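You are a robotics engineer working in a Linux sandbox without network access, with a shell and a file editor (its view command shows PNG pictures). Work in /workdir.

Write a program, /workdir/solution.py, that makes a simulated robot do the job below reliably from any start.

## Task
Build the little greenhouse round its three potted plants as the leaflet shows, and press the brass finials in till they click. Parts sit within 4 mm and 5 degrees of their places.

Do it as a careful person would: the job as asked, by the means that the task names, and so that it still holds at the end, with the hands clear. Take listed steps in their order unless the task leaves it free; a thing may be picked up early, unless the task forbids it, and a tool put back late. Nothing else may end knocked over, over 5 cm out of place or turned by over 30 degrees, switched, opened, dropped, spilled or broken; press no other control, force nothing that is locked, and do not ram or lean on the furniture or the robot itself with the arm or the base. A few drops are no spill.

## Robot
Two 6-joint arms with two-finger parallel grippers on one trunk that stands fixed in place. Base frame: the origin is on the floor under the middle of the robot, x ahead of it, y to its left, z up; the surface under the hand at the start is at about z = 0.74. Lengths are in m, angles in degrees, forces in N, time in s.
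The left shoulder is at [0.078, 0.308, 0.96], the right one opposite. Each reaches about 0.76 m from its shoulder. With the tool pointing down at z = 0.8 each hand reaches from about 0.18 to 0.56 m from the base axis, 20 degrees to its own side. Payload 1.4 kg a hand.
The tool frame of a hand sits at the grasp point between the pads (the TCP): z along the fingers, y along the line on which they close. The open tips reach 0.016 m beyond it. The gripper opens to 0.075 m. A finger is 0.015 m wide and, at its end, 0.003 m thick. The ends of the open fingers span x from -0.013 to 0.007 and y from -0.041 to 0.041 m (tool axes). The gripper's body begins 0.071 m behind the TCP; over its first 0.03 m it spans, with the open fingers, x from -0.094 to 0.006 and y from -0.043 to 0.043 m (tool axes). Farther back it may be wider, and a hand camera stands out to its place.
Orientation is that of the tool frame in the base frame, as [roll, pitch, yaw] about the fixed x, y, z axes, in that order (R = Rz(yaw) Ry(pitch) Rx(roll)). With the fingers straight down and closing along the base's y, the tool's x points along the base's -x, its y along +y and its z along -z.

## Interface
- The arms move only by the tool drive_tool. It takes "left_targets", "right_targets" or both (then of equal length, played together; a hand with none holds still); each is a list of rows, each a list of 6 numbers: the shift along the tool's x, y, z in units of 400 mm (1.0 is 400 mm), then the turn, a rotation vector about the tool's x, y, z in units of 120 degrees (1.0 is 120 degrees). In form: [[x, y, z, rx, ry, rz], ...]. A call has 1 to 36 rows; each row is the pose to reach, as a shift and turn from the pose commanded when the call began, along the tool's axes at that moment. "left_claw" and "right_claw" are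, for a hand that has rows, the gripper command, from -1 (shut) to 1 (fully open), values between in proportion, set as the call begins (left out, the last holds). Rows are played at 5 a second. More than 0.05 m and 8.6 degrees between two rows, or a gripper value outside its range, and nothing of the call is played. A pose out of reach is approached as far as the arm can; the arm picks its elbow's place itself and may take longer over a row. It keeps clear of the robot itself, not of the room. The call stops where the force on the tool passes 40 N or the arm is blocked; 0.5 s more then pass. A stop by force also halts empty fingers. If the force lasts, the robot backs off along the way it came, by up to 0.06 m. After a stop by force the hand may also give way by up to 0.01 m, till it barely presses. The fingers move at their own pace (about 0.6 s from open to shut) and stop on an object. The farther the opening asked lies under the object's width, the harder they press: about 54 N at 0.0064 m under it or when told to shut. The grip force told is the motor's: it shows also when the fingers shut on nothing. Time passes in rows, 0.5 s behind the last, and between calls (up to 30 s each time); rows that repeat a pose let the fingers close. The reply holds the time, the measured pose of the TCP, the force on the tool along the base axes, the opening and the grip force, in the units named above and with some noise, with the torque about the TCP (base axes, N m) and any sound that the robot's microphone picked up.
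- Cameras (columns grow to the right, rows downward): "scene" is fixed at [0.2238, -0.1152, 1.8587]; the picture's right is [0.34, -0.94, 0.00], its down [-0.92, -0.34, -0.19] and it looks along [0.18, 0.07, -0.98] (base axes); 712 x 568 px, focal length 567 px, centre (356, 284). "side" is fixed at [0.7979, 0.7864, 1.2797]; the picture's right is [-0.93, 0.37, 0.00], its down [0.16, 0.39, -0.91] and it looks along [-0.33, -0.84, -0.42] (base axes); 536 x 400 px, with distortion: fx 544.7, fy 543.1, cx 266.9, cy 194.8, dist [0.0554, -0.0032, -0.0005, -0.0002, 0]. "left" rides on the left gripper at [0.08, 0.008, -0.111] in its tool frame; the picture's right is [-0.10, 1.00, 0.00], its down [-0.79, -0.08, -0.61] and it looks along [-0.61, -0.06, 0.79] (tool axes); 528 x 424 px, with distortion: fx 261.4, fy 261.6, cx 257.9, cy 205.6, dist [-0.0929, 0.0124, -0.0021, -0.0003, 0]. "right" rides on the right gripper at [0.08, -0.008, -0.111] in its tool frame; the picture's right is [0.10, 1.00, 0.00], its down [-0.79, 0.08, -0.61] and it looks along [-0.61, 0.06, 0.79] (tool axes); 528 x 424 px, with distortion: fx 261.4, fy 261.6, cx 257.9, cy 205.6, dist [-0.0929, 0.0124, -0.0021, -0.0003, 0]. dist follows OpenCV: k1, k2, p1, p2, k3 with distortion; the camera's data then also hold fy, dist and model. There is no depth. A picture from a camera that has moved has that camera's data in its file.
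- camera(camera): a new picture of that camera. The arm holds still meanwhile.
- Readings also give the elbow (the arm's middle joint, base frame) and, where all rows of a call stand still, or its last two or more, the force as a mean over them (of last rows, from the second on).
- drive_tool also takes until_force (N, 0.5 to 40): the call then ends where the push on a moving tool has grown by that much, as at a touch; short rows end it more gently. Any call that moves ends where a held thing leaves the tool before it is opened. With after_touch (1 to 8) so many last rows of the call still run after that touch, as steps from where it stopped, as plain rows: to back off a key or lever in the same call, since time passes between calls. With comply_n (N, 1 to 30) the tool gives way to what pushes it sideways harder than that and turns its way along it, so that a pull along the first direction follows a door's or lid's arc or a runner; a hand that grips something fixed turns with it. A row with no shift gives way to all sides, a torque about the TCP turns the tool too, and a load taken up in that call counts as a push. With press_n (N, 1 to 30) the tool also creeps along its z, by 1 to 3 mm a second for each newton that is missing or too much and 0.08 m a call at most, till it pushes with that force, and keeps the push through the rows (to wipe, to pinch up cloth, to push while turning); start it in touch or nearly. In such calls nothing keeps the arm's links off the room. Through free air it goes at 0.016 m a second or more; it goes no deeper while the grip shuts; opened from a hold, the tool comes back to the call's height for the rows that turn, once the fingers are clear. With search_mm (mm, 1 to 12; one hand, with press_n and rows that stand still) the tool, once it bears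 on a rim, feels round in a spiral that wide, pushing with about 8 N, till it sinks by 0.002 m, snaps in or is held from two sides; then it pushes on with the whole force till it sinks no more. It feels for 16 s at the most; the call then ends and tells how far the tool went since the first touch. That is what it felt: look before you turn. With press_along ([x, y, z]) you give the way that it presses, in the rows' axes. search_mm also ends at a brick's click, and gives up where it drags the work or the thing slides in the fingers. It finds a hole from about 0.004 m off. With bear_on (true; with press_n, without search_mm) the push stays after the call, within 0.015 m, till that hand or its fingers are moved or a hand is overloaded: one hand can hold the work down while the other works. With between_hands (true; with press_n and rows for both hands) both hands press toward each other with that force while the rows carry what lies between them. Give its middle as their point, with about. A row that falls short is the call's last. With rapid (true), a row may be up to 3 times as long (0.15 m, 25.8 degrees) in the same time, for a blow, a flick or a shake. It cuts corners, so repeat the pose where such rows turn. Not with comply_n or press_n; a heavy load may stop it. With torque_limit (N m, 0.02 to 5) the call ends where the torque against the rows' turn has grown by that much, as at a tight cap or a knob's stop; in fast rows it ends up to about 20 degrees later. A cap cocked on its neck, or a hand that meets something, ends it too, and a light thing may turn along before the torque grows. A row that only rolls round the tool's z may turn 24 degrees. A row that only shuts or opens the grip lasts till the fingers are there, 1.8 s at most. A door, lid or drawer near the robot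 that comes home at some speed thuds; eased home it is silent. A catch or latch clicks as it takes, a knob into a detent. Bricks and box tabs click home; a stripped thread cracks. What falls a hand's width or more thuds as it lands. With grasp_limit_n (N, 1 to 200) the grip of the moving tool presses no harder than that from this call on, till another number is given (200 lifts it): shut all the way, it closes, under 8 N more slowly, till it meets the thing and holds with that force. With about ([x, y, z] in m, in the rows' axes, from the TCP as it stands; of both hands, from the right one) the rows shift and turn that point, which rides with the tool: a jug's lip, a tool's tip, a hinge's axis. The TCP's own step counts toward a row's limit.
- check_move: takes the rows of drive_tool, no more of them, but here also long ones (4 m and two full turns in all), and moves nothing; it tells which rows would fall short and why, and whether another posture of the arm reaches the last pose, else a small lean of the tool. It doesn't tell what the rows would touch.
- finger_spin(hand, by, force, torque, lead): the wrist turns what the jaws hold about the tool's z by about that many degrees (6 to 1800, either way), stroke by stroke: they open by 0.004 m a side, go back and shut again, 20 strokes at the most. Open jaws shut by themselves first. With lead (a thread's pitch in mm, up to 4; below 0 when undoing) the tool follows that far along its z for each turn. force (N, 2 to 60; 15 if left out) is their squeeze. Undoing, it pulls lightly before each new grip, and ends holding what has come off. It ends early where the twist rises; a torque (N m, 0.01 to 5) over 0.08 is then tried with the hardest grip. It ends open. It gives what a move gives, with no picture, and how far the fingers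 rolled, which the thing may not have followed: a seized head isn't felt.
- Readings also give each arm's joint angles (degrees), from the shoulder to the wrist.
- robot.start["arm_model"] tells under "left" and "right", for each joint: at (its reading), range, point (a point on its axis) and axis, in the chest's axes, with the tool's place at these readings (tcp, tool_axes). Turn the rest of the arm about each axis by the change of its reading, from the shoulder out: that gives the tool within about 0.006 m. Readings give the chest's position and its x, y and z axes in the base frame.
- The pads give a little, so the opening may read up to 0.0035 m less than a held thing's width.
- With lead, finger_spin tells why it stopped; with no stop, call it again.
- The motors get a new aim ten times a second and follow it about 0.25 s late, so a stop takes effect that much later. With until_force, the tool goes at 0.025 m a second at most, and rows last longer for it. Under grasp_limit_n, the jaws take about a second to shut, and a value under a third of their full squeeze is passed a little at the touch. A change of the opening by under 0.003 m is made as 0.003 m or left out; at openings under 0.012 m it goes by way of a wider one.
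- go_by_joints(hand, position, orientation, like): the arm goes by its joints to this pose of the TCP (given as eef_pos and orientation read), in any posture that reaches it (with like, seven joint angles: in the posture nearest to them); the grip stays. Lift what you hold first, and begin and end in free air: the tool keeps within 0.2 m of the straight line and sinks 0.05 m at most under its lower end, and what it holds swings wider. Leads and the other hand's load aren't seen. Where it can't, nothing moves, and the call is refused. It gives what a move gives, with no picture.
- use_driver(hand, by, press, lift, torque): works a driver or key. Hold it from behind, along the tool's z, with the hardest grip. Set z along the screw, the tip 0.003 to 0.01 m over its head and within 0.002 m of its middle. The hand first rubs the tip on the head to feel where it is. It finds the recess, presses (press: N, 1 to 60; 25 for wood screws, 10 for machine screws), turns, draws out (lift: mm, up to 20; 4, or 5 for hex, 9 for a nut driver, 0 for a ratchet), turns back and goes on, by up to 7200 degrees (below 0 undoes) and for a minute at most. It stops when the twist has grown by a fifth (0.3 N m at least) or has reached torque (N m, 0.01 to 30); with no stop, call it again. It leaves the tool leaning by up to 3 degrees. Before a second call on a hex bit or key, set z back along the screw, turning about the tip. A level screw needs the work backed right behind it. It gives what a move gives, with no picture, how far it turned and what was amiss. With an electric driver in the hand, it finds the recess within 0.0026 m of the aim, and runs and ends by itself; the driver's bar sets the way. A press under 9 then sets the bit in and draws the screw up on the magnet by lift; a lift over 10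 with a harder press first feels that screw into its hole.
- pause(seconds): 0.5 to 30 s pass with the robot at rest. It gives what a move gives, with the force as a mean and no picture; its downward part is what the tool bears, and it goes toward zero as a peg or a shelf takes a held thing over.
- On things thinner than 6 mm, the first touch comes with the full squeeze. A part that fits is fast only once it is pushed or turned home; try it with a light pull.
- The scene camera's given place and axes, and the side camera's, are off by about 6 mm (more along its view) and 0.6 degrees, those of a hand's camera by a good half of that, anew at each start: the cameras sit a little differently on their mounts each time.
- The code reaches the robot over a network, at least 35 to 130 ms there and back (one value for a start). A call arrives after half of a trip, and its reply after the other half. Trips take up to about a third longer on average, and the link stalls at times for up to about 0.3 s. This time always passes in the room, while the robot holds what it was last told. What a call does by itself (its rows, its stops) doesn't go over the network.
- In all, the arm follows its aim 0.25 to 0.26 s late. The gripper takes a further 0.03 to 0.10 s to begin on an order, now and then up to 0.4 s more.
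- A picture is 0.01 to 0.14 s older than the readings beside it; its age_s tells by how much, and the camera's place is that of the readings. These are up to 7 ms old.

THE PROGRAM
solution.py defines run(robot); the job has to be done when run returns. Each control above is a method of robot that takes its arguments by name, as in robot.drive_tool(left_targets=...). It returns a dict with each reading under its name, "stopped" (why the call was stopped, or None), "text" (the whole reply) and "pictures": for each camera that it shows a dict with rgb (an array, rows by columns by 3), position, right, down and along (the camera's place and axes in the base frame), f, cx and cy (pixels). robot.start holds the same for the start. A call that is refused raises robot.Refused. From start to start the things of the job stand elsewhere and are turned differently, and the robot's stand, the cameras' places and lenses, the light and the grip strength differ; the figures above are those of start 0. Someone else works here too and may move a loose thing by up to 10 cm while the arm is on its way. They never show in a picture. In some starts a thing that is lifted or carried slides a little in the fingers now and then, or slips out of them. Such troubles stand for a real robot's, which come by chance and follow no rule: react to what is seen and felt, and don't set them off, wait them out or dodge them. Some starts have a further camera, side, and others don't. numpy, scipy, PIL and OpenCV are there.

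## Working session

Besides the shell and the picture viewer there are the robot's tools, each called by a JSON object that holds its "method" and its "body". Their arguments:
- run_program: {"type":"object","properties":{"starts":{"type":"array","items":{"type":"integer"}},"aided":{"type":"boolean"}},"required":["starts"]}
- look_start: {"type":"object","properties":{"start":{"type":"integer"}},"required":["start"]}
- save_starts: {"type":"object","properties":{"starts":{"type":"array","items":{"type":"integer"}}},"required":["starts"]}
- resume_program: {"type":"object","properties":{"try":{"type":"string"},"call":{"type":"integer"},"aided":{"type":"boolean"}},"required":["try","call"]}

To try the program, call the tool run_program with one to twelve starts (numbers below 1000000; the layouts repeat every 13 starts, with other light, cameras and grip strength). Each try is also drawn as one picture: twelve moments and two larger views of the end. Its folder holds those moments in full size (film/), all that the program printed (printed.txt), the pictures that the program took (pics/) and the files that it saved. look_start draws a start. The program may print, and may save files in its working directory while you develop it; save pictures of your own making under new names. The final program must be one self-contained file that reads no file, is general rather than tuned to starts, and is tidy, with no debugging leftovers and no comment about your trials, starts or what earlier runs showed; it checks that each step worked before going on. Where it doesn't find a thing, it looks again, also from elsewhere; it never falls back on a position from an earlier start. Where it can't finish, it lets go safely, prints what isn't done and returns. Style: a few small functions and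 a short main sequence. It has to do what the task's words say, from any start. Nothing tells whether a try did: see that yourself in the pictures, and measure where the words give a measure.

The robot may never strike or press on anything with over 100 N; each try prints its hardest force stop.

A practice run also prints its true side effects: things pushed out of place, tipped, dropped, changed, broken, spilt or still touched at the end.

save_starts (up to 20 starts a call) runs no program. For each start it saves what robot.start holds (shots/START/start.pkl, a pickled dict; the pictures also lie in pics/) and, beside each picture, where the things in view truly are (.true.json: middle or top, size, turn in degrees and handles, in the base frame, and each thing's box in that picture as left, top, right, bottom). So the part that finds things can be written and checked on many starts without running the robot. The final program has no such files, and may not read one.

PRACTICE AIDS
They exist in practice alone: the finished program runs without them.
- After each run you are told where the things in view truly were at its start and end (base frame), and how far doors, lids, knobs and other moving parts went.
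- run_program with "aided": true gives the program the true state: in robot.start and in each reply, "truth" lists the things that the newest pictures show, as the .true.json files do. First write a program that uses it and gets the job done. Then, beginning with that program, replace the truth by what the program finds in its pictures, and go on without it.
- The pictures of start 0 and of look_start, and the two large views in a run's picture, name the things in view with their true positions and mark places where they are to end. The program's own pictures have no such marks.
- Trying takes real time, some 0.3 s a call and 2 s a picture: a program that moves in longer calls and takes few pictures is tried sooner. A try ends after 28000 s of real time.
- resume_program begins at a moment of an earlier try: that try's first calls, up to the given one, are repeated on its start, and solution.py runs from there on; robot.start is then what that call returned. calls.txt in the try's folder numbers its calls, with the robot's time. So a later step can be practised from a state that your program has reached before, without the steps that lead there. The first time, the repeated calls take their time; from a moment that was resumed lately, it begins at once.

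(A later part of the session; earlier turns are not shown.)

```bash
cd /workdir; cat src/h_work.py
```

```text
# ---------------------------------------------------------------- taking, passing and setting parts

HOVER = 0.007


def raised(T, height):
    return pose(height * Z) @ T


def held_grip(arm):
    return Grips(inv(arm.held.local)[None], np.array([arm.held.width]), np.zeros(1))


def attach(arm, part, grip):
    """Hang a part on the hand that has shut on it. The pads centre it and turn it square."""
    slip = twist_of(inv(arm.body.pose) @ part.pose @ grip.poses[0]) * (1, 0, 1, 0, 1, 0)
    part.put(arm.body, nudge(slip) @ inv(grip.poses[0]), doubt(1.2, 1.5))
    arm.held, part.width, part.home, part.plain = part, grip.widths[0], None, 0.0


def reach_round(shop, arm, part, grip, way, eyes):
    """Bring the open fingers round a part, looking again at each stage."""
    target = lambda distance: pose(distance * way) @ part.pose @ grip.poses[0]
    for distance in (STANDOFF, 0.012, 0.0):
        for _ in range(2):
            if arm.room(arm.ik(target(distance))) < 0 or not arm.line(target(distance)):
                raise Trouble(f"the {part.name} is out of reach")
            if distance == 0:
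                arm.settle(target(0), PADS, (0.0012, 0.0018, 0.035))
                break
            if not shop.look(eyes, part) and part.due > 25 and distance == STANDOFF and part.hangs_on(shop.mat):
                raise Trouble(f"the {part.name} no longer shows")
            if norm(arm.misses(target(distance), PADS))[0] < 0.004:
                break
    if norm(arm.misses(target(0), PADS))[0] > 0.004:
        raise Trouble(f"the fingers do not get round the {part.name}")


def shut(shop, arm, grip):
    """Shut the fingers. If what they meet is not as wide as it should be, open them again and say False."""
    width = grip.widths[0]
    arm.grip(0.0)
    if max(width - 0.004, 0.0009) < arm.opening < width + 0.003:
        return True
    arm.grip(max(grip.opening()[0], min(arm.opening + 0.01, OPEN)))
    shop.draw_off(arm)
    return False


def lift(shop, arm, start):
    """Draw the held part straight up from a tool pose. If it jams in its rack, set it back rather than drag the rack along."""
    part, T, aside = arm.held, highest(shop, arm, start, (0.05, 0.04, 0.032)), 0 * Z
    for _ in range(3):
        arm.follow(arm.ik(pose(aside + np.linspace(0 * Z, (T - start)[:3, 3], 8)) @ start))
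        miss = arm.misses(T, PADS)[0]
        if miss[2] < 0.014:
            return
        aside = aside + miss * (1, 1, 0)
    arm.line(start, 0.005, free=False)
    let_go(shop, arm)
    part.unsettle(5, 4)
    raise Trouble(f"the {part.name} is stuck")


def take(shop, part, arm, grip, way):
    """Pick a part up, unless it turns out to lie so differently that the grip has to be chosen anew."""
    opening, before = grip.opening()[0], part.pose
    starts = arm.ik(pose(np.array([[0.03], [0.015], [0]]) * unit(way + Z) + STANDOFF * way) @ part.pose @ grip.poses[0])
    gaps = np.where(arm.room(starts) > 2, shop.gaps(arm, starts, opening, shop.standing()), -1)
    shop.go(arm, starts[np.minimum(gaps, 0.015).argmax()], opening)
    if not (shop.look([arm], part) or shop.look([arm], part)):
        shop.forget(part)
        raise Trouble(f"the {part.name} is not where it was seen")
    if norm(apply(part.pose, part.kind.feet) - apply(before, part.kind.feet)).max() > 0.008:
        return
    reach_round(shop, arm, part, grip, way, [arm])
    start = arm.body.pose
    if not shut(shop, arm, grip):
        shop.forget(part)
        raise Trouble(f"the fingers have missed the {part.name}")
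    attach(arm, part, grip)
    lift(shop, arm, start)


def let_go(shop, arm):
    part, arm.held = arm.held, None
    arm.relax()
    arm.grip(min(part.width + 0.011, OPEN))
    part.put(shop.mat, inv(shop.mat.pose) @ part.pose, doubt(1.5, 2))
    shop.draw_off(arm)


def fitting_pose(shop, part, goal, depth, height):
    """The pose of a part at some height over its goal on the base, moved as the parts that take it are moved from their places."""
    mates = [p for p in shop.parts if p.home is not None and p.name not in POTS]
    feet, shifts = apply(raised(goal, height), part.kind.feet), []
    for foot, entry in zip(feet, apply(raised(goal, depth), part.kind.feet)):
        gaps = [m.shape.distance(apply(inv(m.home), entry))[0] for m in mates]
        mate = mates[np.argmin(gaps)] if min(gaps, default=1) < 0.012 else None
        shifts.append(apply(mate.local @ inv(mate.home), foot)[0] - foot if mate else 0 * foot)
    middle, shifts = feet.mean(0), np.array(shifts)
    levers = np.cross(np.eye(3), (feet - middle)[:, None]).transpose(0, 2, 1).reshape(-1, 3)
    tilt = np.linalg.solve(levers.T @ levers + 1e-4 * np.eye(3), levers.T @ shifts.ravel())
    return shop.base.pose @ pose(middle + shifts.mean(0), rot(tilt)) @ pose(-middle) @ raised(goal, height)


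def clicked(shop, part):
    return part.name == "finial" and ("snap" in shop.heard or "click" in shop.heard)


def height_left(arm, T, feet):
    return -arm.misses(T, feet)[:, 2].min()


def astray(arm, T, feet):
    return norm(arm.misses(T, feet)[:, :2]).max()


def sink(arm, T, feet, within, force, caught=0):
    """Lower the held part to a tool pose in short moves. Where it catches, bear on it with a sway, up to this force."""
    least = height_left(arm, T, feet)
    while (left := height_left(arm, T, feet)) > within and caught <= (3 if force else 1) and astray(arm, T, feet) < 0.008:
        step = min(left, 0.003 if caught else 0.008)
        if caught < 2:
            arm.follow(arm.straight(raised(T, left - step - 0.001 - 0.002 * caught), 0.004), free=False)
        else:
            arm.push(force * (caught - 1) / 2, feet, 0.3)
            arm.relax()
        caught = caught + 1 if least - height_left(arm, T, feet) < step / 3 else 0
        least = min(least, height_left(arm, T, feet))
    return left <= within


def see_held(shop, eyes, part):
    if not (shop.look(eyes, part) or shop.look(eyes, part)):
        raise Trouble(f"the {part.name} does not show in the hand")


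def rise(arm, T):
    """Take the held part straight up to the height of a tool pose."""
    arm.line(raised(arm.body.pose, max(arm.misses(T, arm.held.feet())[:, 2].max(), 0)), 0.005, free=False)


def dip_in(shop, arm, eyes, tool, depth, aside):
    """Line the held part up over an opening and dip it in. False if it meets the rim."""
    part, bite = arm.held, min(depth, 0.005)
    within = (part.kind.leeway, 0.003, 0.022)
    for _ in range(4):
        feet, T = part.feet(), arm.over(pose(aside) @ tool(depth), HOVER)
        if worst(arm.amiss(T, feet, within)[0]) < 1.3:
            break
        near = norm(arm.misses(T, feet)).max() < 0.005
        if arm.settle(T, feet, within) and near:
            break
        see_held(shop, eyes, part)
    feet, T = part.feet(), tool(depth - bite)
    for more in (0, 0.002, 0.005, 0.009):
        if height_left(arm, T, feet) > bite / 2 and (not more or astray(arm, T, feet) < 0.004):
            arm.dip(more + height_left(arm, T, feet))
    return astray(arm, T, feet) < 0.004 and sink(arm, T, feet, bite / 2, part.kind.force, 2) and astray(arm, T, feet) < 0.004


def enter(shop, arm, eyes, tool, depth):
    """Get the held part started in its opening. Where it meets the rim, lift it and try a little aside."""
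    part, bearing, spread = arm.held, shop.random.uniform(0, 360), 0.002 if arm.shunned else 0.001
    for attempt in range(5):
        aside = turn(Z, bearing + 120 * attempt) @ X * spread * (attempt > 1)
        if all(dip_in(shop, arm, eyes, tool, height, aside) for height in (depth, *part.kind.slots)):
            return True
        rise(arm, tool(depth + HOVER + 0.002))
        part.unsettle(1.5, 2)
        shop.jolt(1.5)
        see_held(shop, eyes, part)
    return False


def lower(shop, arm, eyes, tool, height):
    """Bring a part that has entered its opening down to a height, and see that it has truly got there."""
    part = arm.held
    for _ in range(3):
        sink(arm, tool(height), part.feet(), 0.0012, part.kind.force)
        arm.relax()
        part.unsettle(1.5, 2)
        shop.jolt(1.5)
        shop.look(eyes, part)
        if astray(arm, tool(height), part.feet()) > 0.004:
            return False
        if height_left(arm, tool(height), part.feet()) < 0.0025:
            return True
    return False


def guide_in(shop, arm, eyes, tool, depth, drop):
    """Take the held part from over its opening to where it is let go. A pane may turn in the fingers once it runs in its slots."""
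    slots = arm.held.kind.slots
    if not enter(shop, arm, eyes, tool, depth):
        return False
    if slots:
        arm.grip(0.0, 15)
    return all(lower(shop, arm, eyes, tool, height) for height in [0.6 * top for top in slots] + [drop])


def highest(shop, arm, T, heights):
    """The tool pose raised by the first of these heights that the arm reaches with room to spare."""
    poses = raised(T, np.array(heights)[:, None])
    q = arm.ik(poses)
    easy = (arm.room(q) > 2) & (shop.gaps(arm, q, arm.opening, shop.standing()) > 0.01)
    return poses[easy.argmax() if easy.any() else -1]


def post_watcher(shop, arm, tool, depth):
    """Bring the other hand's camera to where it adds most to the sight of the held part's feet. Gives the arms to look from."""
    part, other = arm.held, shop.other(arm)
    points = np.vstack([apply(tool(depth + h) @ part.local, part.kind.feet) for h in (0, 0.012)] + [apply(tool(depth) @ part.local, part.shape.middle)])
    ghosts = arm.bodies + [b for h in (0, depth / 2) for b in arm.ghost(tool(h))] + arm.ghost(tool(0) @ pose(-STANDOFF * Z))
    judge = lambda ways: 3 * np.log(shop.blur(arm, tool(depth + HOVER), ways))
    return [arm] + [other] * shop.watch(other, points, ghosts, judge=judge)


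def set_in_place(shop, arm, depth, goal, drop):
    """Line the held part up over its place under both cameras, lower it in and let go."""
    part = arm.held
    tool = lambda height: fitting_pose(shop, part, goal, depth, height) @ inv(part.local)
    shop.go(arm, arm.ik(highest(shop, arm, tool(depth), (0.03, 0.022, 0.015))))
    eyes, feet = post_watcher(shop, arm, tool, depth), part.feet()
    part.unsettle(2.5, 3.5)
    see_held(shop, eyes, part)
    if norm(part.feet() - feet).max() > 0.006:
        return
    if not (guide_in(shop, arm, eyes, tool, depth, drop) or clicked(shop, part)):
        rise(arm, tool(depth + 0.015))
        arm.grip(0.0)
        shop.jolt(3)
        raise Trouble(f"the {part.name} does not go in")
    let_go(shop, arm)
    part.put(shop.base, inv(shop.base.pose) @ fitting_pose(shop, part, goal, depth, 0), doubt(1.5, 1.5))
    shop.jolt(1.5)
    if not shop.look(eyes, part):
        shop.forget(part)
        raise Trouble(f"the {part.name} does not show at its place")


def set_down(shop, arm, spot):
    """Lay the held part on a free spot of the mat."""
    part = arm.held
    shop.go(arm, arm.ik(raised(spot, 0.025) @ inv(part.local)))
    part.unsettle(2.5, 3.5)
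    shop.look([arm], part)
    T, middle = spot @ inv(part.local), apply(part.local, part.shape.middle)
    arm.line(raised(T, 0.006), free=False)
    sink(arm, T, middle, 0.001, 0)
    if height_left(arm, T, middle) > 0.007:
        arm.line(raised(T, 0.03), free=False)
        raise Trouble(f"something is in the way of laying the {part.name} down")
    let_go(shop, arm)
    part.put(shop.mat, *lying(part.shape, *apply(part.local, part.shape.middle)[0, :2], (inv(shop.mat.pose) @ spot)[:3, :3]))


def meeting(shop, arm, plan, grip):
    """Joint angles at which an arm offers its part, and those from which the other comes to take it with this grip."""
    part, other = arm.held, shop.other(arm)
    meetings = plan.meetings(arm, 3000)
    takes = meetings @ part.local @ grip.poses[0]
    poses = [(arm, meetings), (arm, meetings @ pose(-0.05 * Z)), (other, takes), (other, takes @ pose(-0.05 * Z))]
    left = np.min([a.room(a.ik(T)) for a, T in poses], 0)
    costs = np.where(left > 4, 6 * norm(arm.ik(meetings) - arm.q) - np.minimum(left, 25) + 8 * arm.qualms(meetings), np.inf)
    costs += np.maximum(np.degrees(np.max([a.ik(T)[:, 2] for a, T in poses], 0)) - 25, 0)  # the robot holds a tightly folded arm back
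    if part.name in POTS:
        costs += 200 * (1 - (meetings @ part.local)[:, 2, 2])
    for i in best_few(costs, 60):
        q = np.array([a.ik(T[i]) for a, T in poses])
        gaps = shop.gaps(arm, q[:2], arm.opening, shop.standing()), shop.gaps(other, q[2:], 0.03, shop.standing())
        if np.min(gaps) > 0.025 and shop.gaps(other, q[2:], 0.03, arm.ghost(meetings[i])).min() > 0.008:
            return q[0], q[3]
    raise Trouble("the hands find no place to meet")


def hand_over(shop, arm, plan, grip):
    """Pass the held part to the other hand."""
    part, other = arm.held, shop.other(arm)
    offer, approach = meeting(shop, arm, plan, grip)
    shop.go(arm, offer)
    shop.go(other, approach, grip.opening()[0])
    part.unsettle(2.5, 3.5)
    shop.look([other, arm], part)
    reach_round(shop, other, part, grip, -other.body.pose[:3, 2], [other, arm])
    if not shut(shop, other, grip):
        raise Trouble(f"the {other.hand} hand has missed the {part.name}")
    opening, arm.held = min(part.width + 0.016, OPEN), None
    attach(other, part, grip)
    arm.grip(opening)
    arm.line(arm.body.pose @ pose(-0.05 * Z))
    shop.park(arm)


def clamps(ridge, finial):
    """Grips on the ridge with one finger under its end and the other over the finial that stands in it, and the way out."""
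    end = np.sign(apply(inv(ridge.pose), finial.middle())[0, 1])
    yaw, dip, flip = np.array(list(itertools.product(np.arange(0, 360, 7.5), (6, 13, 20), (-90, 90)))).T
    R = turn(Z, yaw) @ turn(Y, 90 + dip) @ turn(Z, flip)
    poses = pose(mm(0, 76.5 * end, 22.5), R) @ pose(np.outer(0.004 - TIP[0, 2] + dip / 10000, Z))
    ways = unit(end * Y - poses[:, :3, 2] * (1, 1, 0)) @ ridge.pose[:3, :3].T
    return Grips(poses, np.full(len(R), 0.045), np.abs(dip - 13) / 14), ways


def clinch(shop, finial):
    """Press a finial home between the fingers. A push from above alone would tip the ridge, whose end overhangs."""
    ridge = next(p for p in shop.parts if p.name == "ridge")
    grips, ways = clamps(ridge, finial)
    passage = [ways * distance for distance in (0, 0.012, STANDOFF, 0.05)]
    costs = np.array([ease_along(arm, ridge.pose @ grips.poses, passage, grips.opening(), shop.standing(), np.zeros(len(grips)))
                      for arm in shop.arms]) + grips.costs
    if not np.isfinite(costs.min()):
        raise Trouble("neither hand can press the finial")
    side, i = np.unravel_index(costs.argmin(), costs.shape)
    arm, grip, way = shop.arms[side], grips[i], ways[i]
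    shop.go(arm, arm.ik(pose(0.05 * way) @ ridge.pose @ grip.poses[0]), grip.opening()[0])
    shop.look([arm], ridge)
    try:
        reach_round(shop, arm, ridge, grip, way, [arm])
        for force in (30, 200):
            if not clicked(shop, finial):
                arm.grip(0.0, force)
        arm.relax()
        arm.grip(grip.opening()[0])
    finally:
        arm.line(pose(0.05 * way) @ ridge.pose @ grip.poses[0], 0.007)
    shop.jolt(1.5)
    if not clicked(shop, finial):
        if not shop.look([arm], finial):
            shop.forget(finial)
        raise Trouble("the finial has not clicked")


# ---------------------------------------------------------------- sliding the mat, so that the arms reach the far side of the kit

# A rack by which the mat is drawn, the point about which it then swings, and how near the rack may come to the robot.
HANDLE, PIVOT, NEAREST = mm(-105, 200, 2.5), mm(-35, -515, 0), 0.32


def gather(shop):
    """Lift onto the mat one of the parts that lie beside it, where it would sweep them off the table. True if there is none."""
    if arm := shop.holder():
        return set_down(shop, arm, Plan(shop, arm.held, np.eye(4), 0).refuge(arm))
    take_stock(shop)
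    for part in shop.parts:
        if part.parent is shop.mat and margin(apply(part.local, part.shape.middle))[0] < 0.01:
            return pick(shop, *Plan(shop, part, np.eye(4), 0).easiest_grip())
    return True


def handle_grip(shop, arm, goal):
    """The tool pose on the mat with which the fingers straddle the handle best, both here and with the mat at the goal."""
    yaw, lean = np.array(list(itertools.product((90, -90), (0, -12, 12)))).T
    poses = pose(HANDLE, turn(Z, yaw) @ turn(Y, 180 + lean)) @ pose(-TIP[0])
    costs = ease_along(arm, shop.mat.pose @ poses, [0.002 * Z, 0.03 * Z, 0.06 * Z], 0.036, shop.standing(), np.zeros(len(poses)))
    costs += ease_along(arm, goal @ poses, [0 * Z, 0.06 * Z], 0.036, [], np.zeros(len(poses))) + np.abs(lean) / 24
    if not np.isfinite(costs.min()):
        raise Trouble("the mat can't be taken by its rack")
    return poses[costs.argmin()]


def drag(arm, goal):
    """Bring a hand that draws a load to a pose in short strokes, leaning into them more till the load yields."""
    start, force = arm.body.pose, 6
    way = arm.misses(goal, TIP)[0] * (1, 1, 0)
    gone = lambda: -arm.misses(start, TIP)[0] @ unit(way)
    while (before := gone()) < norm(way) - 0.003 and force < 27:
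        stroke = min(0.012, norm(way) - before)
        T = start @ nudge(twist_of(inv(start) @ goal) * (before + stroke) / norm(way))
        arm.line(T, 0.004, False, arm.torques(force * unit(way), TIP))
        force += 2 * (gone() - before < stroke / 2) - (gone() - before > stroke + 0.003)


def lies_at(shop, goal):
    return norm(apply(goal, HANDLE) - apply(shop.mat.pose, HANDLE))[0] < 0.012


def slide(shop, goal):
    """Have one go at sliding the mat to a pose. True if it is seen to lie there already."""
    take_stock(shop)
    if lies_at(shop, goal):
        return True
    arm = shop.arms[0]
    grip = handle_grip(shop, arm, goal)
    T = shop.mat.pose @ grip
    shop.go(arm, arm.ik(raised(T, 0.06)), 0.036)
    try:
        for height in (0.025, 0.012, 0):
            shop.look([arm])
            arm.line(raised(T, height))
            arm.settle(raised(T, height), PADS, (0.002, 0.002 if height else 0.0012, 0.035))
        arm.grip(0.0)
        if not 0.015 < arm.opening < 0.022:
            raise Trouble("the fingers have missed the rack")
        held = inv(arm.body.pose) @ shop.mat.pose
        try:
            drag(arm, goal @ grip)
            arm.relax()
        finally:
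            (x, y, _), (ahead, aside, _) = apply(arm.body.pose @ held, HANDLE)[0], (arm.body.pose @ held)[:3, 0]
            shop.mat.put(None, pose((x, y, MAT_TOP), turn(Z, np.degrees(np.arctan2(aside, ahead)))) @ pose(-HANDLE * (1, 1, 0)))
    finally:
        arm.grip(0.036)
        arm.line(raised(arm.body.pose, 0.06))
    return False


def stands(shop):
    """The mat's pose as it lay at first, and drawn near."""
    home = pose(-0.003 * X) @ shop.room.pose
    swing = np.degrees(max(apply(home, HANDLE)[0, 0] - NEAREST, 0) / (HANDLE - PIVOT)[1])
    return home, home @ pose(PIVOT, turn(Z, swing)) @ pose(-PIVOT)


def move_mat(shop, goal):
    return lies_at(shop, goal) or (persist(shop, lambda: gather(shop), 24) and persist(shop, lambda: slide(shop, goal), 5))


# ---------------------------------------------------------------- the steps of the leaflet

def persist(shop, work, tries):
    """Repeat some work, whatever goes wrong in it, till it says that it is done."""
    for arm in shop.arms:
        arm.shunned.clear()
    for _ in range(tries):
        try:
            if work():
                return True
        except (Trouble, ValueError, IndexError) as trouble:
            print(f"A setback: {trouble}.")
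            for arm in shop.arms:
                arm.shunned.append(arm.body.pose)
    return False


def pick(shop, cost, part, *first):
    if shop.holder():
        raise Trouble("a hand is not free")
    if not np.isfinite(cost):
        shop.forget(part)
        raise Trouble(f"no grip on the {part.name} will do")
    take(shop, part, *first)


class Step:
    """A step of the leaflet: a part of some name is to go to a place on the base."""

    def __init__(self, shop, name, place, depth):
        self.shop, self.name, self.place, self.depth = shop, name, place, depth / 1000
        self.searches = self.slides = 0

    def plan(self, part):
        return Plan(self.shop, part, self.place, self.depth)

    def best_pick(self):
        return min((self.plan(part).first_grip() for part in spare(self.shop, self.name)), key=lambda first: first[0])

    def best_stand(self):
        """Where the mat should lie: near for the posts and panes, and later where it is unless the step gets much easier."""
        mat, (home, near) = self.shop.mat, stands(self.shop)
        if self.name in POTS or self.name in ("post", "wide", "narrow"):
            return mat.local if self.name in POTS else near
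        here, there, cost = mat.local, home if lies_at(self.shop, near) else near, self.best_pick()[0]
        if cost < SLIDING:
            return here
        mat.local = there
        try:
            return there if self.best_pick()[0] + SLIDING < cost else here
        finally:
            mat.local = here

    def fetch(self):
        shop = self.shop
        take_stock(shop, self.name)
        if not spare(shop, self.name):
            self.searches += 1
            raise (Trouble if self.searches < 3 else GivingUp)(f"no {self.name} is in sight")
        if self.sitting():
            return
        if self.slides < 2 and not lies_at(shop, stand := self.best_stand()):
            self.slides += 1
            move_mat(shop, stand)
        pick(shop, *self.best_pick())

    def carry_on(self, arm):
        """Take the held part one stage nearer to its place."""
        plan = self.plan(arm.held)
        _, what, how = plan.onward(arm, held_grip(arm))[0]
        if what == "place":
            set_in_place(self.shop, arm, self.depth, *how)
        elif what == "pass":
            hand_over(self.shop, arm, plan, how)
        elif what or not arm.held.kind.slots:
            set_down(self.shop, arm, how if what else plan.refuge(arm))
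        else:
            raise Trouble(f"no way on is found for the {self.name} pane")

    def sitting(self):
        """The part that has been seen to sit at the place, if there is one, and which way round it does."""
        for part, goal in itertools.product(spare(self.shop, self.name), self.place @ KINDS[self.name].turns):
            off = norm(apply(part.local, part.shape.corners) - apply(goal, part.shape.corners)).max()
            if part.parent is self.shop.base and off < (0.008 if self.name == "finial" else 0.0036):
                return part, goal

    def advance(self):
        """Do the next thing that is called for. True once the part is built in."""
        if arm := self.shop.holder():
            self.carry_on(arm) if arm.held.name == self.name else gather(self.shop)
        elif not self.sitting():
            self.fetch()
        if not self.sitting():
            return False
        part, goal = self.sitting()
        if self.name == "finial" and not clicked(self.shop, part):
            clinch(self.shop, part)
        part.home = goal
        return True

    def do(self):
        self.shop.berths[len(RACKED):], self.shop.heard = [(self.name, self.shop.base, self.place)], ""
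        if not persist(self.shop, self.advance, 24):
            raise GivingUp(f"the {self.name} can't be built in")


def stand_down(shop):
    """Lay down whatever is still held, put the mat back, and take the hands away."""
    if persist(shop, lambda: not shop.holder() or gather(shop), 5) and not move_mat(shop, stands(shop)[0]):
        print("The mat is not back at its place.")
    persist(shop, lambda: shop.clear_away() or True, 4)
```

```bash
cd /workdir; cat src/g_find.py src/i_main.py dev/harness.py
```

```text
# ---------------------------------------------------------------- finding the kit and its loose parts

def camera_pose(picture):
    return pose(picture["position"], np.array([picture["right"], picture["down"], picture["along"]]).T)


def level_grid(low, high, height, grain):
    x, y = np.meshgrid(*(np.arange(a, b + grain / 2, grain) for a, b in zip(low, high)), indexing="ij")
    return np.stack([x, y, np.full(x.shape, height)], -1)


def from_above(bodies, reach, grain):
    """The height and material of some bodies, seen from straight above on a square grid."""
    half = np.ceil(reach / grain) * grain
    grid = level_grid((-half, -half), (half, half), 0.0, grain)
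    depth, material, _ = cast(bodies, 20 * Z, unit(grid.reshape(-1, 3) - 20 * Z))
    return 20 - depth.reshape(grid.shape[:2]), material.reshape(grid.shape[:2])


def scene_view(shop):
    return View(shop.picture("scene"), shop.overhead)


def find_kit(shop, picture):
    """Place the mat, and the scene camera with it. False if the picture does not bear it out."""
    shop.overhead = Body("scene camera")
    shop.overhead.put(None, camera_pose(picture), doubt((6, 6, 10), 0.6))
    view, grid = View(picture, shop.overhead), level_grid((-0.1, -0.9), (1.2, 0.9), MAT_TOP, 0.004)
    tone = sample(view.tones, view.project(grid))
    green = np.clip((-0.12 - tone[..., 1]) / 0.1, 0, 1).astype(np.float32)
    found = []
    for yaw in range(-12, 13, 3):
        shop.mat.put(None, pose(R=turn(Z, yaw)))
        material = from_above([shop.mat, shop.base], 0.48, 0.004)[1]
        mat = (material == MATERIAL["mat"]).astype(np.float32)
        score = cv2.filter2D(green, -1, 2 * mat - cv2.dilate(mat, np.ones((35, 35))), borderType=cv2.BORDER_CONSTANT)
        found.append((score.max(), yaw, grid.reshape(-1, 3)[score.argmax()]))
    _, yaw, middle = max(found, key=lambda f: f[0])
    shop.mat.put(None, pose(middle, turn(Z, yaw)), doubt((15, 15, 0.3), (0.02, 0.02, 3)))
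    shop.room.put(None, shop.mat.pose)
    shop.parts = [Part(name, shop.mat, pose(place), doubt(0.8, 0.8)) for name, place in RACKED]
    for reaches in ((6.0, 4.0), (3.0, 2.0)):
        lines = outlines([view], [shop.mat, shop.base] + shop.parts, shop.everything())
        fine_fit([shop.mat, shop.overhead], lines, reaches)
        shop.room.put(None, shop.mat.pose)
    return support([o for o in lines if o.body is shop.base]) > 0.4


def lying(shape, x, y, R):
    """The pose of a part that lies in this attitude with its middle over a point, and the doubt about it."""
    corners = (shape.corners - shape.middle) @ R.T + (x, y, 0)
    under = corners[corners[:, 2] < corners[:, 2].min() + 0.002]
    on, beside = margin(np.array([x, y])) > 0.003, margin(under).max() < 0
    height, unsure = (0, 0.5) if on else (-TABLE_DEPTH, 0.7) if beside else (-TABLE_DEPTH / 2, 4)
    axes = np.kron(np.eye(2), R.T)
    spread = doubt((3, 3, unsure), (2 * unsure, 2 * unsure, np.degrees(0.005 / norm(shape.high - shape.low))))
    return pose((x, y, height - corners[:, 2].min()), R) @ pose(-shape.middle), axes @ spread @ axes.T


def evidence(shop, view, grid, materials):
    """For some materials, how much more the picture looks like them than like the bare mat or table, from 0 to 1."""
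    origin, points = view.eye.pose[:3, 3], apply(shop.mat.pose, grid)
    uv = view.project(points)
    coarse = points[::2, ::2]
    behind = cast(shop.everything(), origin, unit(coarse.reshape(-1, 3) - origin))[1].reshape(coarse.shape[:2])
    behind = np.kron(behind, np.ones((2, 2), int))[:len(grid), :grid.shape[1]]
    behind[~view.inside(uv) | (apply(inv(view.eye.pose), points)[..., 2] < 0)] = MATERIAL["clutter"]
    tone = sample(view.tones, uv)
    mat, table = behind == MATERIAL["mat"], np.isin(behind, (MATERIAL["table"], MATERIAL["unknown"]))
    usual = [np.median(tone[ground], 0) if ground.sum() > 200 else TONES[MATERIAL[name]]
             for ground, name in ((mat, "mat"), (behind == MATERIAL["table"], "table"))]
    near = [cv2.dilate(ground.astype(np.uint8), np.ones((5, 5))) > 0 for ground in (mat, table)]
    free, found = cv2.erode((mat | table).astype(np.uint8), np.ones((2, 2))), {}
    for m in materials:
        glinting = m == MATERIAL["brass"]
        weights = (0.25 if glinting else 1, 1, 1)
        bare = np.min([np.where(n, norm((tone - colour) * weights), 9) for n, colour in zip(near, usual)], 0)
        off = norm((tone - usual[0] + TONES[MATERIAL["mat"]] - TONES[m]) * weights)
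        share = 0.8 * bare ** 2 / (bare ** 2 + off ** 2 + 0.0025) * np.exp(-8 * off ** 2) if glinting else bare / (bare + off + 0.03)
        found[m] = (free * share).astype(np.float32)
    return found


def candidates(shop, view, name, R, count):
    """The places where a part in this attitude looks most likely from above, as (score, x, y, attitude)."""
    kind, grain = KINDS[name], 0.002
    reach = norm(kind.shape.high - kind.shape.middle) + 0.008
    height, material = from_above([Body(name, kind.shape, None, lying(kind.shape, 0, 0, R)[0])], reach, grain / 2)
    there = np.isfinite(height).astype(np.uint8)
    ring = cv2.dilate(there, np.ones((13, 13))) - cv2.dilate(there, np.ones((5, 5)))
    sizes = {m: np.sqrt(np.sum(material == m)) for m in np.unique(material[there > 0])}
    stencils = {m: 4 * ((material == m) / size ** 2 - ring / ring.sum()) * size / sum(sizes.values()) for m, size in sizes.items()}
    grid = level_grid(mm(-300, -460), mm(260, 560), np.median(height[there > 0]) - 0.008 * (name in POTS), grain)
    grid[..., 2] -= TABLE_DEPTH * (margin(grid) < 0)
    likely = evidence(shop, view, grid, sizes)
    yaws = np.arange(0, 360 / len(kind.turns) if R[2, 2] > 0.99 else 360, np.degrees(0.004 / reach))
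    scores = np.zeros((len(yaws),) + grid.shape[:2], np.float32)
    for (i, yaw), m in itertools.product(enumerate(yaws), sizes):
        spin = cv2.getRotationMatrix2D((len(there) // 2,) * 2, yaw, 1)
        stencil = cv2.warpAffine(cv2.GaussianBlur(stencils[m], (3, 3), 0), spin, there.shape)[::2, ::2]
        scores[i] += cv2.filter2D(likely[m], -1, stencil, borderType=cv2.BORDER_CONSTANT)
    best, yaw, found = scores.max(0), yaws[scores.argmax(0)], []
    ground = apply(shop.mat.pose, grid.reshape(-1, 3) * (1, 1, 0) + 0.005 * Z)
    gaps = [body.shape.distance(apply(inv(body.pose), ground)).reshape(best.shape) for body in (shop.mat, shop.room)]
    best[(np.min(gaps, 0) < 0.004) | (np.min(gaps, 0) > 0.0145)] = 0  # in a rack or behind the leaflet, or off the table
    for _ in range(count):
        i = np.unravel_index(best.argmax(), best.shape)
        found.append((best[i], *grid[i][:2], turn(Z, yaw[i]) @ R))
        best[norm(grid - grid[i]) < 0.015] = 0
    return found


def sightings(shop, view, name):
    """Parts of this name that a view may show, lying about or standing in a berth, each with its merit."""
    kind, close, found = KINDS[name], view.eye is not shop.overhead, []
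    guesses = [(score, Part(name, shop.mat, *lying(kind.shape, x, y, attitude))) for R in kind.rests[:1 + close]
               for score, x, y, attitude in candidates(shop, view, name, R, 5)]
    guesses += [(None, Part(name, parent, place, doubt(1.5, 1.5))) for what, parent, place in shop.berths if what == name and close]
    taken = 2 * [p.middle() for p in shop.parts] + [apply(shop.mat.pose, spot)[0] for spot in shop.mirages]
    for score, part in guesses:
        if close and part.parent is shop.mat and outlines([view], [part], shop.everything() + [part], 2):
            shop.make_out(part, [view], shop.everything() + [part])
        lines = outlines([view], [part], shop.everything() + [part], 2)
        if lines and sum(norm(part.middle() - place) < 0.012 for place in taken) < 2:
            fine_fit([part], lines, (2.5, 2.0))
            part.put(part.parent, part.local, part.doubt)
            borne, others = support(lines), [body for body in shop.standing() if body is not shop.room]
            part.plain = 0 if close else borne
            if score is None:
                found.append((2.5 * (borne - 0.45), part))
            elif borne > (0.4 if name == "finial" else 0.5) * close and clearance(carried(pose(0.005 * Z) @ part.pose, kind.balls)[None], others)[0] > -0.005:
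                found.append((score * (0.4 + borne), part))
    return found


def search(shop, view, least):
    """Add to the known parts the missing ones that a view shows, the plainest first. Gives them with their merits."""
    names, found = missing(shop), []
    while names:
        rivals = set(names) & set(POTS) if names[0] in POTS else names[:1]
        merit, part = max([s for name in sorted(rivals) for s in sightings(shop, view, name)], key=lambda s: s[0], default=(0, None))
        if merit > least:
            shop.parts.append(part)
            found.append((merit, part))
            names.remove(part.name)
        else:
            names = [name for name in names if name not in rivals]
    return found


def fit_mount(shop, arm):
    """Find how a hand's camera sits from where it sees the fingers."""
    shots = []
    for opening in (OPEN, 0.02):
        arm.grip(opening)
        shots.append((shop.view(arm), hand_bodies(arm.opening)))
    for _, (palm, *_) in shots:
        palm.put(None, arm.body.pose)
    arm.eye.put(arm.body, MOUNTS[arm.hand], doubt(2.5, 0.25))
    for reaches in ((7.0, 4.0), (3.0, 2.0)):
        fine_fit([arm.eye], [o for view, hand in shots for o in outlines([view], hand[1:], hand)], reaches)


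def get_bearings(shop, arm):
    """Learn an arm's errors by looking at the kit from a few sides."""
    for i, middle in enumerate([mm(-20, 60 * SIDE[arm.hand], 20), mm(-90, 200, 20), mm(-40, 0, 20)]):
        shop.watch(arm, apply(shop.mat.pose, middle + mm((-90, -120, 0), (90, 120, 0), (-90, 120, 0), (90, -120, 0))), near=0.3 - 0.03 * i)
        if i == 0:
            fit_mount(shop, arm)
        shop.look([arm])
    shop.park(arm)


def spare(shop, name):
    return [p for p in shop.parts if p.name == name and p.home is None]


def missing(shop):
    return list((Counter(LOOSE + [name for name, _ in RACKED]) - Counter(p.name for p in shop.parts)).elements())


def peer(shop, spot):
    """Search round a spot of the mat with a hand camera."""
    points = apply(shop.mat.pose, spot + np.c_[0.08 * SQUARE, np.zeros(4)])
    for arm in shop.arms[::1 if points[:, 1].mean() > 0 else -1]:
        if missing(shop) and shop.watch(arm, points, near=0.22, steep=0.9):
            shop.look([arm])
            return search(shop, shop.view(arm), 0.25)


def follow_leads(shop):
    while shop.leads:
        peer(shop, shop.leads.pop())


def take_stock(shop, needed=None):
    """See from overhead that the spare parts lie where they did, and look for the missing ones: where they were last
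    known to be, from overhead, and at last all over the mat."""
    follow_leads(shop)
    shop.clear_away()
    view = scene_view(shop)
    for body, reach in ((shop.mat, 6), (shop.mat, 20), (shop.base, 10)):
        refind(body, [b for b in [shop.mat, shop.base] + shop.parts if b.hangs_on(body)], [view], shop.everything(), sliding(reach))
    for part in [p for p in shop.parts if p.name in LOOSE and p.home is None]:
        before, part.plain = part.plain, support(outlines([view], [part], shop.everything(), 2))
        if part.plain < 0.75 * before - 0.15:
            shop.forget(part)
    for merit, part in search(shop, view, 0.1):
        if merit < 0.3:
            shop.forget(part)
    follow_leads(shop)
    if missing(shop) != shop.given_up or (needed and not spare(shop, needed)):
        for y, x in itertools.product((420, 270, 120, -30, -180, -330), (-180, 10)):
            peer(shop, mm(x, y, 0))
        shop.mirages = [] if missing(shop) else shop.mirages
    shop.given_up = missing(shop)


def survey(shop):
    for arm in shop.arms:
        arm.sync()
        arm.travel(np.array([arm.q, shop.resting(arm)]))
    if not any(find_kit(shop, shop.picture("scene")) for _ in range(3)):
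        raise Trouble("the kit is not in sight")
    search(shop, scene_view(shop), 0.3)
    for arm in shop.arms:
        get_bearings(shop, arm)


def run(robot):
    shop, left = Shop(robot), list(STEPS)
    try:
        survey(shop)
        while left:
            Step(shop, *left[0]).do()
            left.pop(0)
    except (Trouble, GivingUp) as reason:
        print(f"Stopped: {reason}.")
    finally:
        stand_down(shop)
        print(f"Not built in: {', '.join(step[0] for step in left)}." if left else "The greenhouse is built.")
# ---- development harness
import pickle, time, os, traceback, json
np.set_printoptions(precision=1, suppress=True, linewidth=200)
CFG = json.load(open('/workdir/dev/cfg.json'))
class Rec:
    def __init__(s, robot): s.r, s.n, s.start, s.t, s.log, s.Refused = robot, 0, robot.start, 0, [], robot.Refused
    def __getattr__(s, name):
        def f(**k):
            r = getattr(s.r, name)(**k); s.n += 1; s.t = r.get('time', s.t)
            if name == 'camera': s.last = r
            else: s.log.append((s.n, name, k, {a: b for a, b in r.items() if a != 'pictures'}))
            if r.get('stopped') or r.get('heard'): say('REPLY', name, r.get('stopped'), r.get('heard'))
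            return r
        return f
LOG = open('log.txt', 'w') if __name__ not in ('__main__', 'x') else None
def say(*a):
    import re
    s = re.sub(r'np\.(float64|int64)\(([^)]*)\)', r'\2', ' '.join([f'[{REC.n}]'] + [str(x) for x in a])).replace('array', '')
    if LOG: print(s, file=LOG, flush=True)
    if not s.split('] ', 1)[1].startswith(('  ', 'clinch', 'slide', 'move_', 'take', 'set_', 'hand_', 'DONE', '===', 'peer', 'REPLY drive_tool None snap')): _print(s[:150], flush=True)
_print = print
def print(*a, **k):
    if REC and not k:
        say(*a); e = __import__('sys').exc_info()[1]
        if e is not None and not isinstance(e, (Trouble, GivingUp)): say('BUG', traceback.format_exc()[-600:]); _print(traceback.format_exc()[-600:])
    else: _print(*a, **k)
def snapshot(shop):
    par = lambda p: 'mat' if p.parent is shop.mat else 'base' if p.parent is shop.base else [a.body for a in shop.arms].index(p.parent)
    return pickle.dumps(dict(room=shop.room.local, n=REC.n if REC else 0, mat=shop.mat.local, base=(shop.base.local, shop.base.doubt), strains=[a.strain for a in shop.arms], over=shop.overhead.local, mirages=shop.mirages, random=shop.random,
        parts=[(p.name, par(p), {k: v for k, v in vars(p).items() if k not in ('parent', 'shape', 'kind')}) for p in shop.parts],
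        arms=[(a.errors.mean, a.errors.cov, a.eye.local, a.lag, a.reading, a.aim, a.opening) for a in shop.arms]))
def restore(shop, blob):
    d = pickle.loads(blob); shop.mat.put(None, d['mat']); shop.room.put(None, d.get('room', d['mat'])); shop.overhead = Body('scene', None, None, d['over']); shop.mirages = d['mirages']; shop.random = d['random']; shop.parts = []
    for a, (m, c, e, lag, a.reading, a.aim, a.opening) in zip(shop.arms, d['arms']):
        a.errors.mean[:] = m; a.errors.cov = c; a.eye.put(a.body, e); a.lag = lag; a.held = None; a.update()
    for n, par, v in d['parts']:
        if v['home'] is not None: par = 'base'
        p = Part(n, getattr(shop, par) if par in ('mat', 'base') else shop.arms[par].body, np.eye(4), None); vars(p).update(v); shop.parts.append(p)
        if par not in ('mat', 'base'): shop.arms[par].held = p
    if 'base' in d:
        shop.base.put(shop.mat, *d['base'])
        for a, a.strain in zip(shop.arms, d['strains']): a.update()
    return d['n']
def overlay(view, bodies, scene, s=2):
    im = cv2.resize(np.clip(view.raw[..., ::-1], 0, 255).astype(np.uint8), None, fx=s, fy=s, interpolation=cv2.INTER_CUBIC)
    for o in outlines([view], bodies, scene, 4):
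        for u in o.pixels(): cv2.circle(im, tuple(((u + .5) * s * 16 - 8).astype(int)), 4 * s, (255, 0, 255), -1, cv2.LINE_AA, 4)
    return im
U = np.array([1000] * 3 + [57.3] * 3)
def based(T0, T1): return np.r_[T1[:3, 3] - T0[:3, 3], rotvec(T1 @ inv(T0))] * U
REC = None
def instrument():
    look0, view0 = Shop.look, Shop.view
    def view(self, arm):
        v = view0(self, arm); v.pic = REC.last['pictures'][arm.hand]; v.raw = v.pic['rgb']; self.views.append(v); return v
    def look(self, arms, wanted=None):
        self.views = []; blob = snapshot(self); A = [a.body.pose for a in arms]; P = wanted.local if wanted else None; B = self.base.local
        ok = look0(self, arms, wanted); sc = self.everything()
        say('  look', *[f'{a.hand[0]}{"LOST" * v.lost} {based(T, a.body.pose)}' for a, T, v in zip(arms, A, self.views)], f'{wanted.name} {wanted.shown:.2f} {twist_of(inv(P) @ wanted.local) * U} sd {np.sqrt(np.diag(wanted.doubt)) * U}' if wanted else '', *(['BASE', twist_of(self.base.local)[[0, 1, 5]] * U[[0, 1, 5]]] if norm(based(B, self.base.local)) > 0.5 else []))
        if CFG.get('pics', 1):
            pickle.dump((blob, [a.hand for a in arms], self.parts.index(wanted) if wanted else None, [{**v.pic, 'rgb': cv2.imencode('.png', v.raw)[1]} for v in self.views]), open(f'look{REC.n:04d}.pkl', 'wb'))
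            cv2.imwrite(f'look{REC.n:04d}.jpg', np.hstack([overlay(v, [self.mat, self.base] + self.parts, sc)[:600] for v in self.views]))
        return ok
    Shop.look, Shop.view = look, view
    def wrap(name, note):
        f0 = globals()[name]
        def f(*a, **k):
            if note and note(*a): say(name, note(*a))
            return f0(*a, **k)
        globals()[name] = f
    tilt = lambda T: np.degrees(np.arccos(np.clip(-T[2, 2], -1, 1))).round()
    wrap('take', lambda shop, part, arm, grip, way: (part.name, arm.hand, 'at', part.local[:3, 3] * 1000, 'tilt', tilt(part.pose @ grip.poses[0]), 'w', grip.widths[0] * 1000, grip.poses[0, :3, 3] * 1000))
    wrap('set_in_place', lambda shop, arm, depth, goal, drop: (arm.hand, 'opening', round(arm.opening * 1000, 1), 'tilt', tilt(goal @ inv(arm.held.local)), 'drop', drop))
    wrap('hand_over', lambda shop, arm, plan, grip: arm.hand); wrap('set_down', lambda shop, arm, spot: (arm.hand, spot[:3, 3] * 1000))
    wrap('peer', lambda shop, spot: (missing(shop), spot[:2] * 1000) if missing(shop) else None)
    wrap('clinch', lambda shop, finial: (finial.local[:3, 3] * 1000,))
    wrap('move_mat', lambda shop, goal: (based(shop.mat.pose, goal),)); wrap('slide', lambda shop, goal: ('mat at', based(shop.room.pose, shop.mat.pose)[[0, 1, 5]], 'handle left', (apply(goal, HANDLE) - apply(shop.mat.pose, HANDLE))[0] * 1000))
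    pick0 = pick
    def pick1(shop, cost, *a): say('  pick cost %.1f' % cost); return pick0(shop, cost, *a)
    grip0 = Arm.grip
    def grip1(arm, opening, force=200):
        T = arm.body.pose; ok = grip0(arm, opening, force)
        if opening == 0: say('  grip', force, 'op %.1f' % (arm.opening * 1000), based(T, arm.body.pose), 'q', np.degrees(arm.q).round())
        return ok
    globals()['pick'] = pick1; Arm.grip = grip1
    line0 = Arm.line
    def line(arm, T, pace=0.01, free=True, torques=0.0):
        B = arm.body.pose; ok = line0(arm, T, pace, free, torques)
        if np.any(torques): say('  stroke', arm.hand[0], based(B, arm.body.pose), 'left', based(arm.body.pose, T)[:3], 'F', arm.force)
        return ok
    Arm.line = line
    refind0 = refind
    def refind1(body, *a):
        B = body.local; refind0(body, *a)
        if body.local is not B: say('  refind', body.name, based(B, body.local))
    globals()['refind'] = refind1
    search0, blur0, stock0 = search, Shop.blur, take_stock
    def search1(shop, view, least):
        blob = snapshot(shop); names = missing(shop); F = search0(shop, view, least)
        if names:
            say('  search', view.eye.name, names, [(p.name, round(float(m), 2), (p.local[:3, 3] * 1000).round().tolist()) for m, p in F])
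            pic = list(REC.last['pictures'].values())[0]; pickle.dump((blob, view.eye.name, {**pic, 'rgb': cv2.imencode('.png', pic['rgb'])[1]}), open(f'search{REC.n:04d}.pkl', 'wb'))
        return F
    def blur(shop, *a):
        t = time.process_time(); b = blur0(shop, *a); say('  blur', (np.sort(b)[[0, len(b) // 2, -1]] * 1000).round(2).tolist(), '%.1fs' % (time.process_time() - t)); return b
    def stock(shop, name=None):
        stock0(shop, name); say('  stock', ' '.join('%s %.2f' % (p.name[:2], p.plain) for p in shop.parts if p.home is None and p.name in LOOSE))
    globals().update(search=search1, take_stock=stock); Shop.blur = blur
    sink0, settle0 = sink, Arm.settle
    def sink1(arm, T, feet, *a, **k):
        n = REC.n; ok = sink0(arm, T, feet, *a, **k); say('  sink', ok, REC.n - n, (arm.misses(T, feet)[[0, -1][:len(feet)]] * 1000).round(1).tolist(), 'F', arm.force); return ok
    def settle1(arm, T, feet, *a):
        n = REC.n; ok = settle0(arm, T, feet, *a); say('  settle', ok, REC.n - n, (arm.misses(T, feet).mean(0) * 1000), based(arm.body.pose, T)[3:], 'n %.1f' % worst(arm.amiss(T, feet, a[0])[0]), 'bend %.0f' % (np.degrees(arm.q[2]) + 76)); return ok
    dip0, push0 = Arm.dip, Arm.push
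    def dip(arm, d):
        T = arm.body.pose; ok = dip0(arm, d); say('  dip %.1f' % (d * 1000), based(T, arm.body.pose)[:3], 'F', arm.force); return ok
    def push(arm, f, *a):
        T = arm.body.pose; ok = push0(arm, f, *a); say('  push', f, based(T, arm.body.pose), 'F', arm.force, 'op %.1f' % (arm.opening * 1000)); return ok
    Arm.dip, Arm.push = dip, push; globals().update(settle0=settle0, dip0=dip0)
    globals()['sink'] = sink1; Arm.settle = settle1
run0, survey0, do0 = run, survey, Step.do
def survey(shop):
    shop.views = []; globals()['SHOP'] = shop
    if REC.start['time'] > 0:
        import glob
        ds = [(f, pickle.load(open(f, 'rb'))) for f in sorted(glob.glob('/workdir/runs/*/step*.pkl'), reverse=True)]
        f, d = min(ds, key=lambda x: round(sum(norm(r[4] - a.reading) for r, a in zip(x[1]['arms'], shop.arms)), 2))
        print('resume', f); REC.n = restore(shop, pickle.dumps(d)); CFG['first'] = int(f.split('step')[-1][:2])
    else:
        survey0(shop)
        for a in shop.arms: say('  ', a.hand, 'offsets', np.degrees(a.errors.offset(a.reading)), 'stand', a.errors.mean[:6] * U, 'lag', np.degrees(a.lag).ravel())
    if CFG.get('extra'): globals().update(shop=shop); exec(open(CFG['extra']).read(), globals()); raise GivingUp('extra')
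def do(step):
    i = next(i for i, s in enumerate(STEPS) if s[1] is step.place); shop = step.shop
    if i < CFG.get('first', 0) or i in CFG.get('skip', ()): return
    open(f'step{i:02d}_{REC.n}.pkl', 'wb').write(snapshot(shop)); say(f'=== {i} {step.name} t={REC.t:.0f} real={time.time() - T00:.0f}')
    if i >= CFG.get('until', 99): raise GivingUp('until')
    do0(step)
    p = [p for p in shop.parts if p.home is not None and norm(p.home[:3, 3] - step.place[:3, 3]) < 1e-4][0]; say('DONE', step.name, based(p.home, p.local))
Step.do = do
def run(robot):
    global REC, T00
    REC = Rec(robot); instrument(); T00 = time.time()
    try: run0(REC)
    except Exception: traceback.print_exc(file=__import__('sys').stdout)
    finally: say('END', f't={REC.t:.0f} real={time.time() - T00:.0f}', 'mat', based(SHOP.room.pose, SHOP.mat.pose)[[0, 1, 5]]); pickle.dump(REC.log, open('log.pkl', 'wb'))
```

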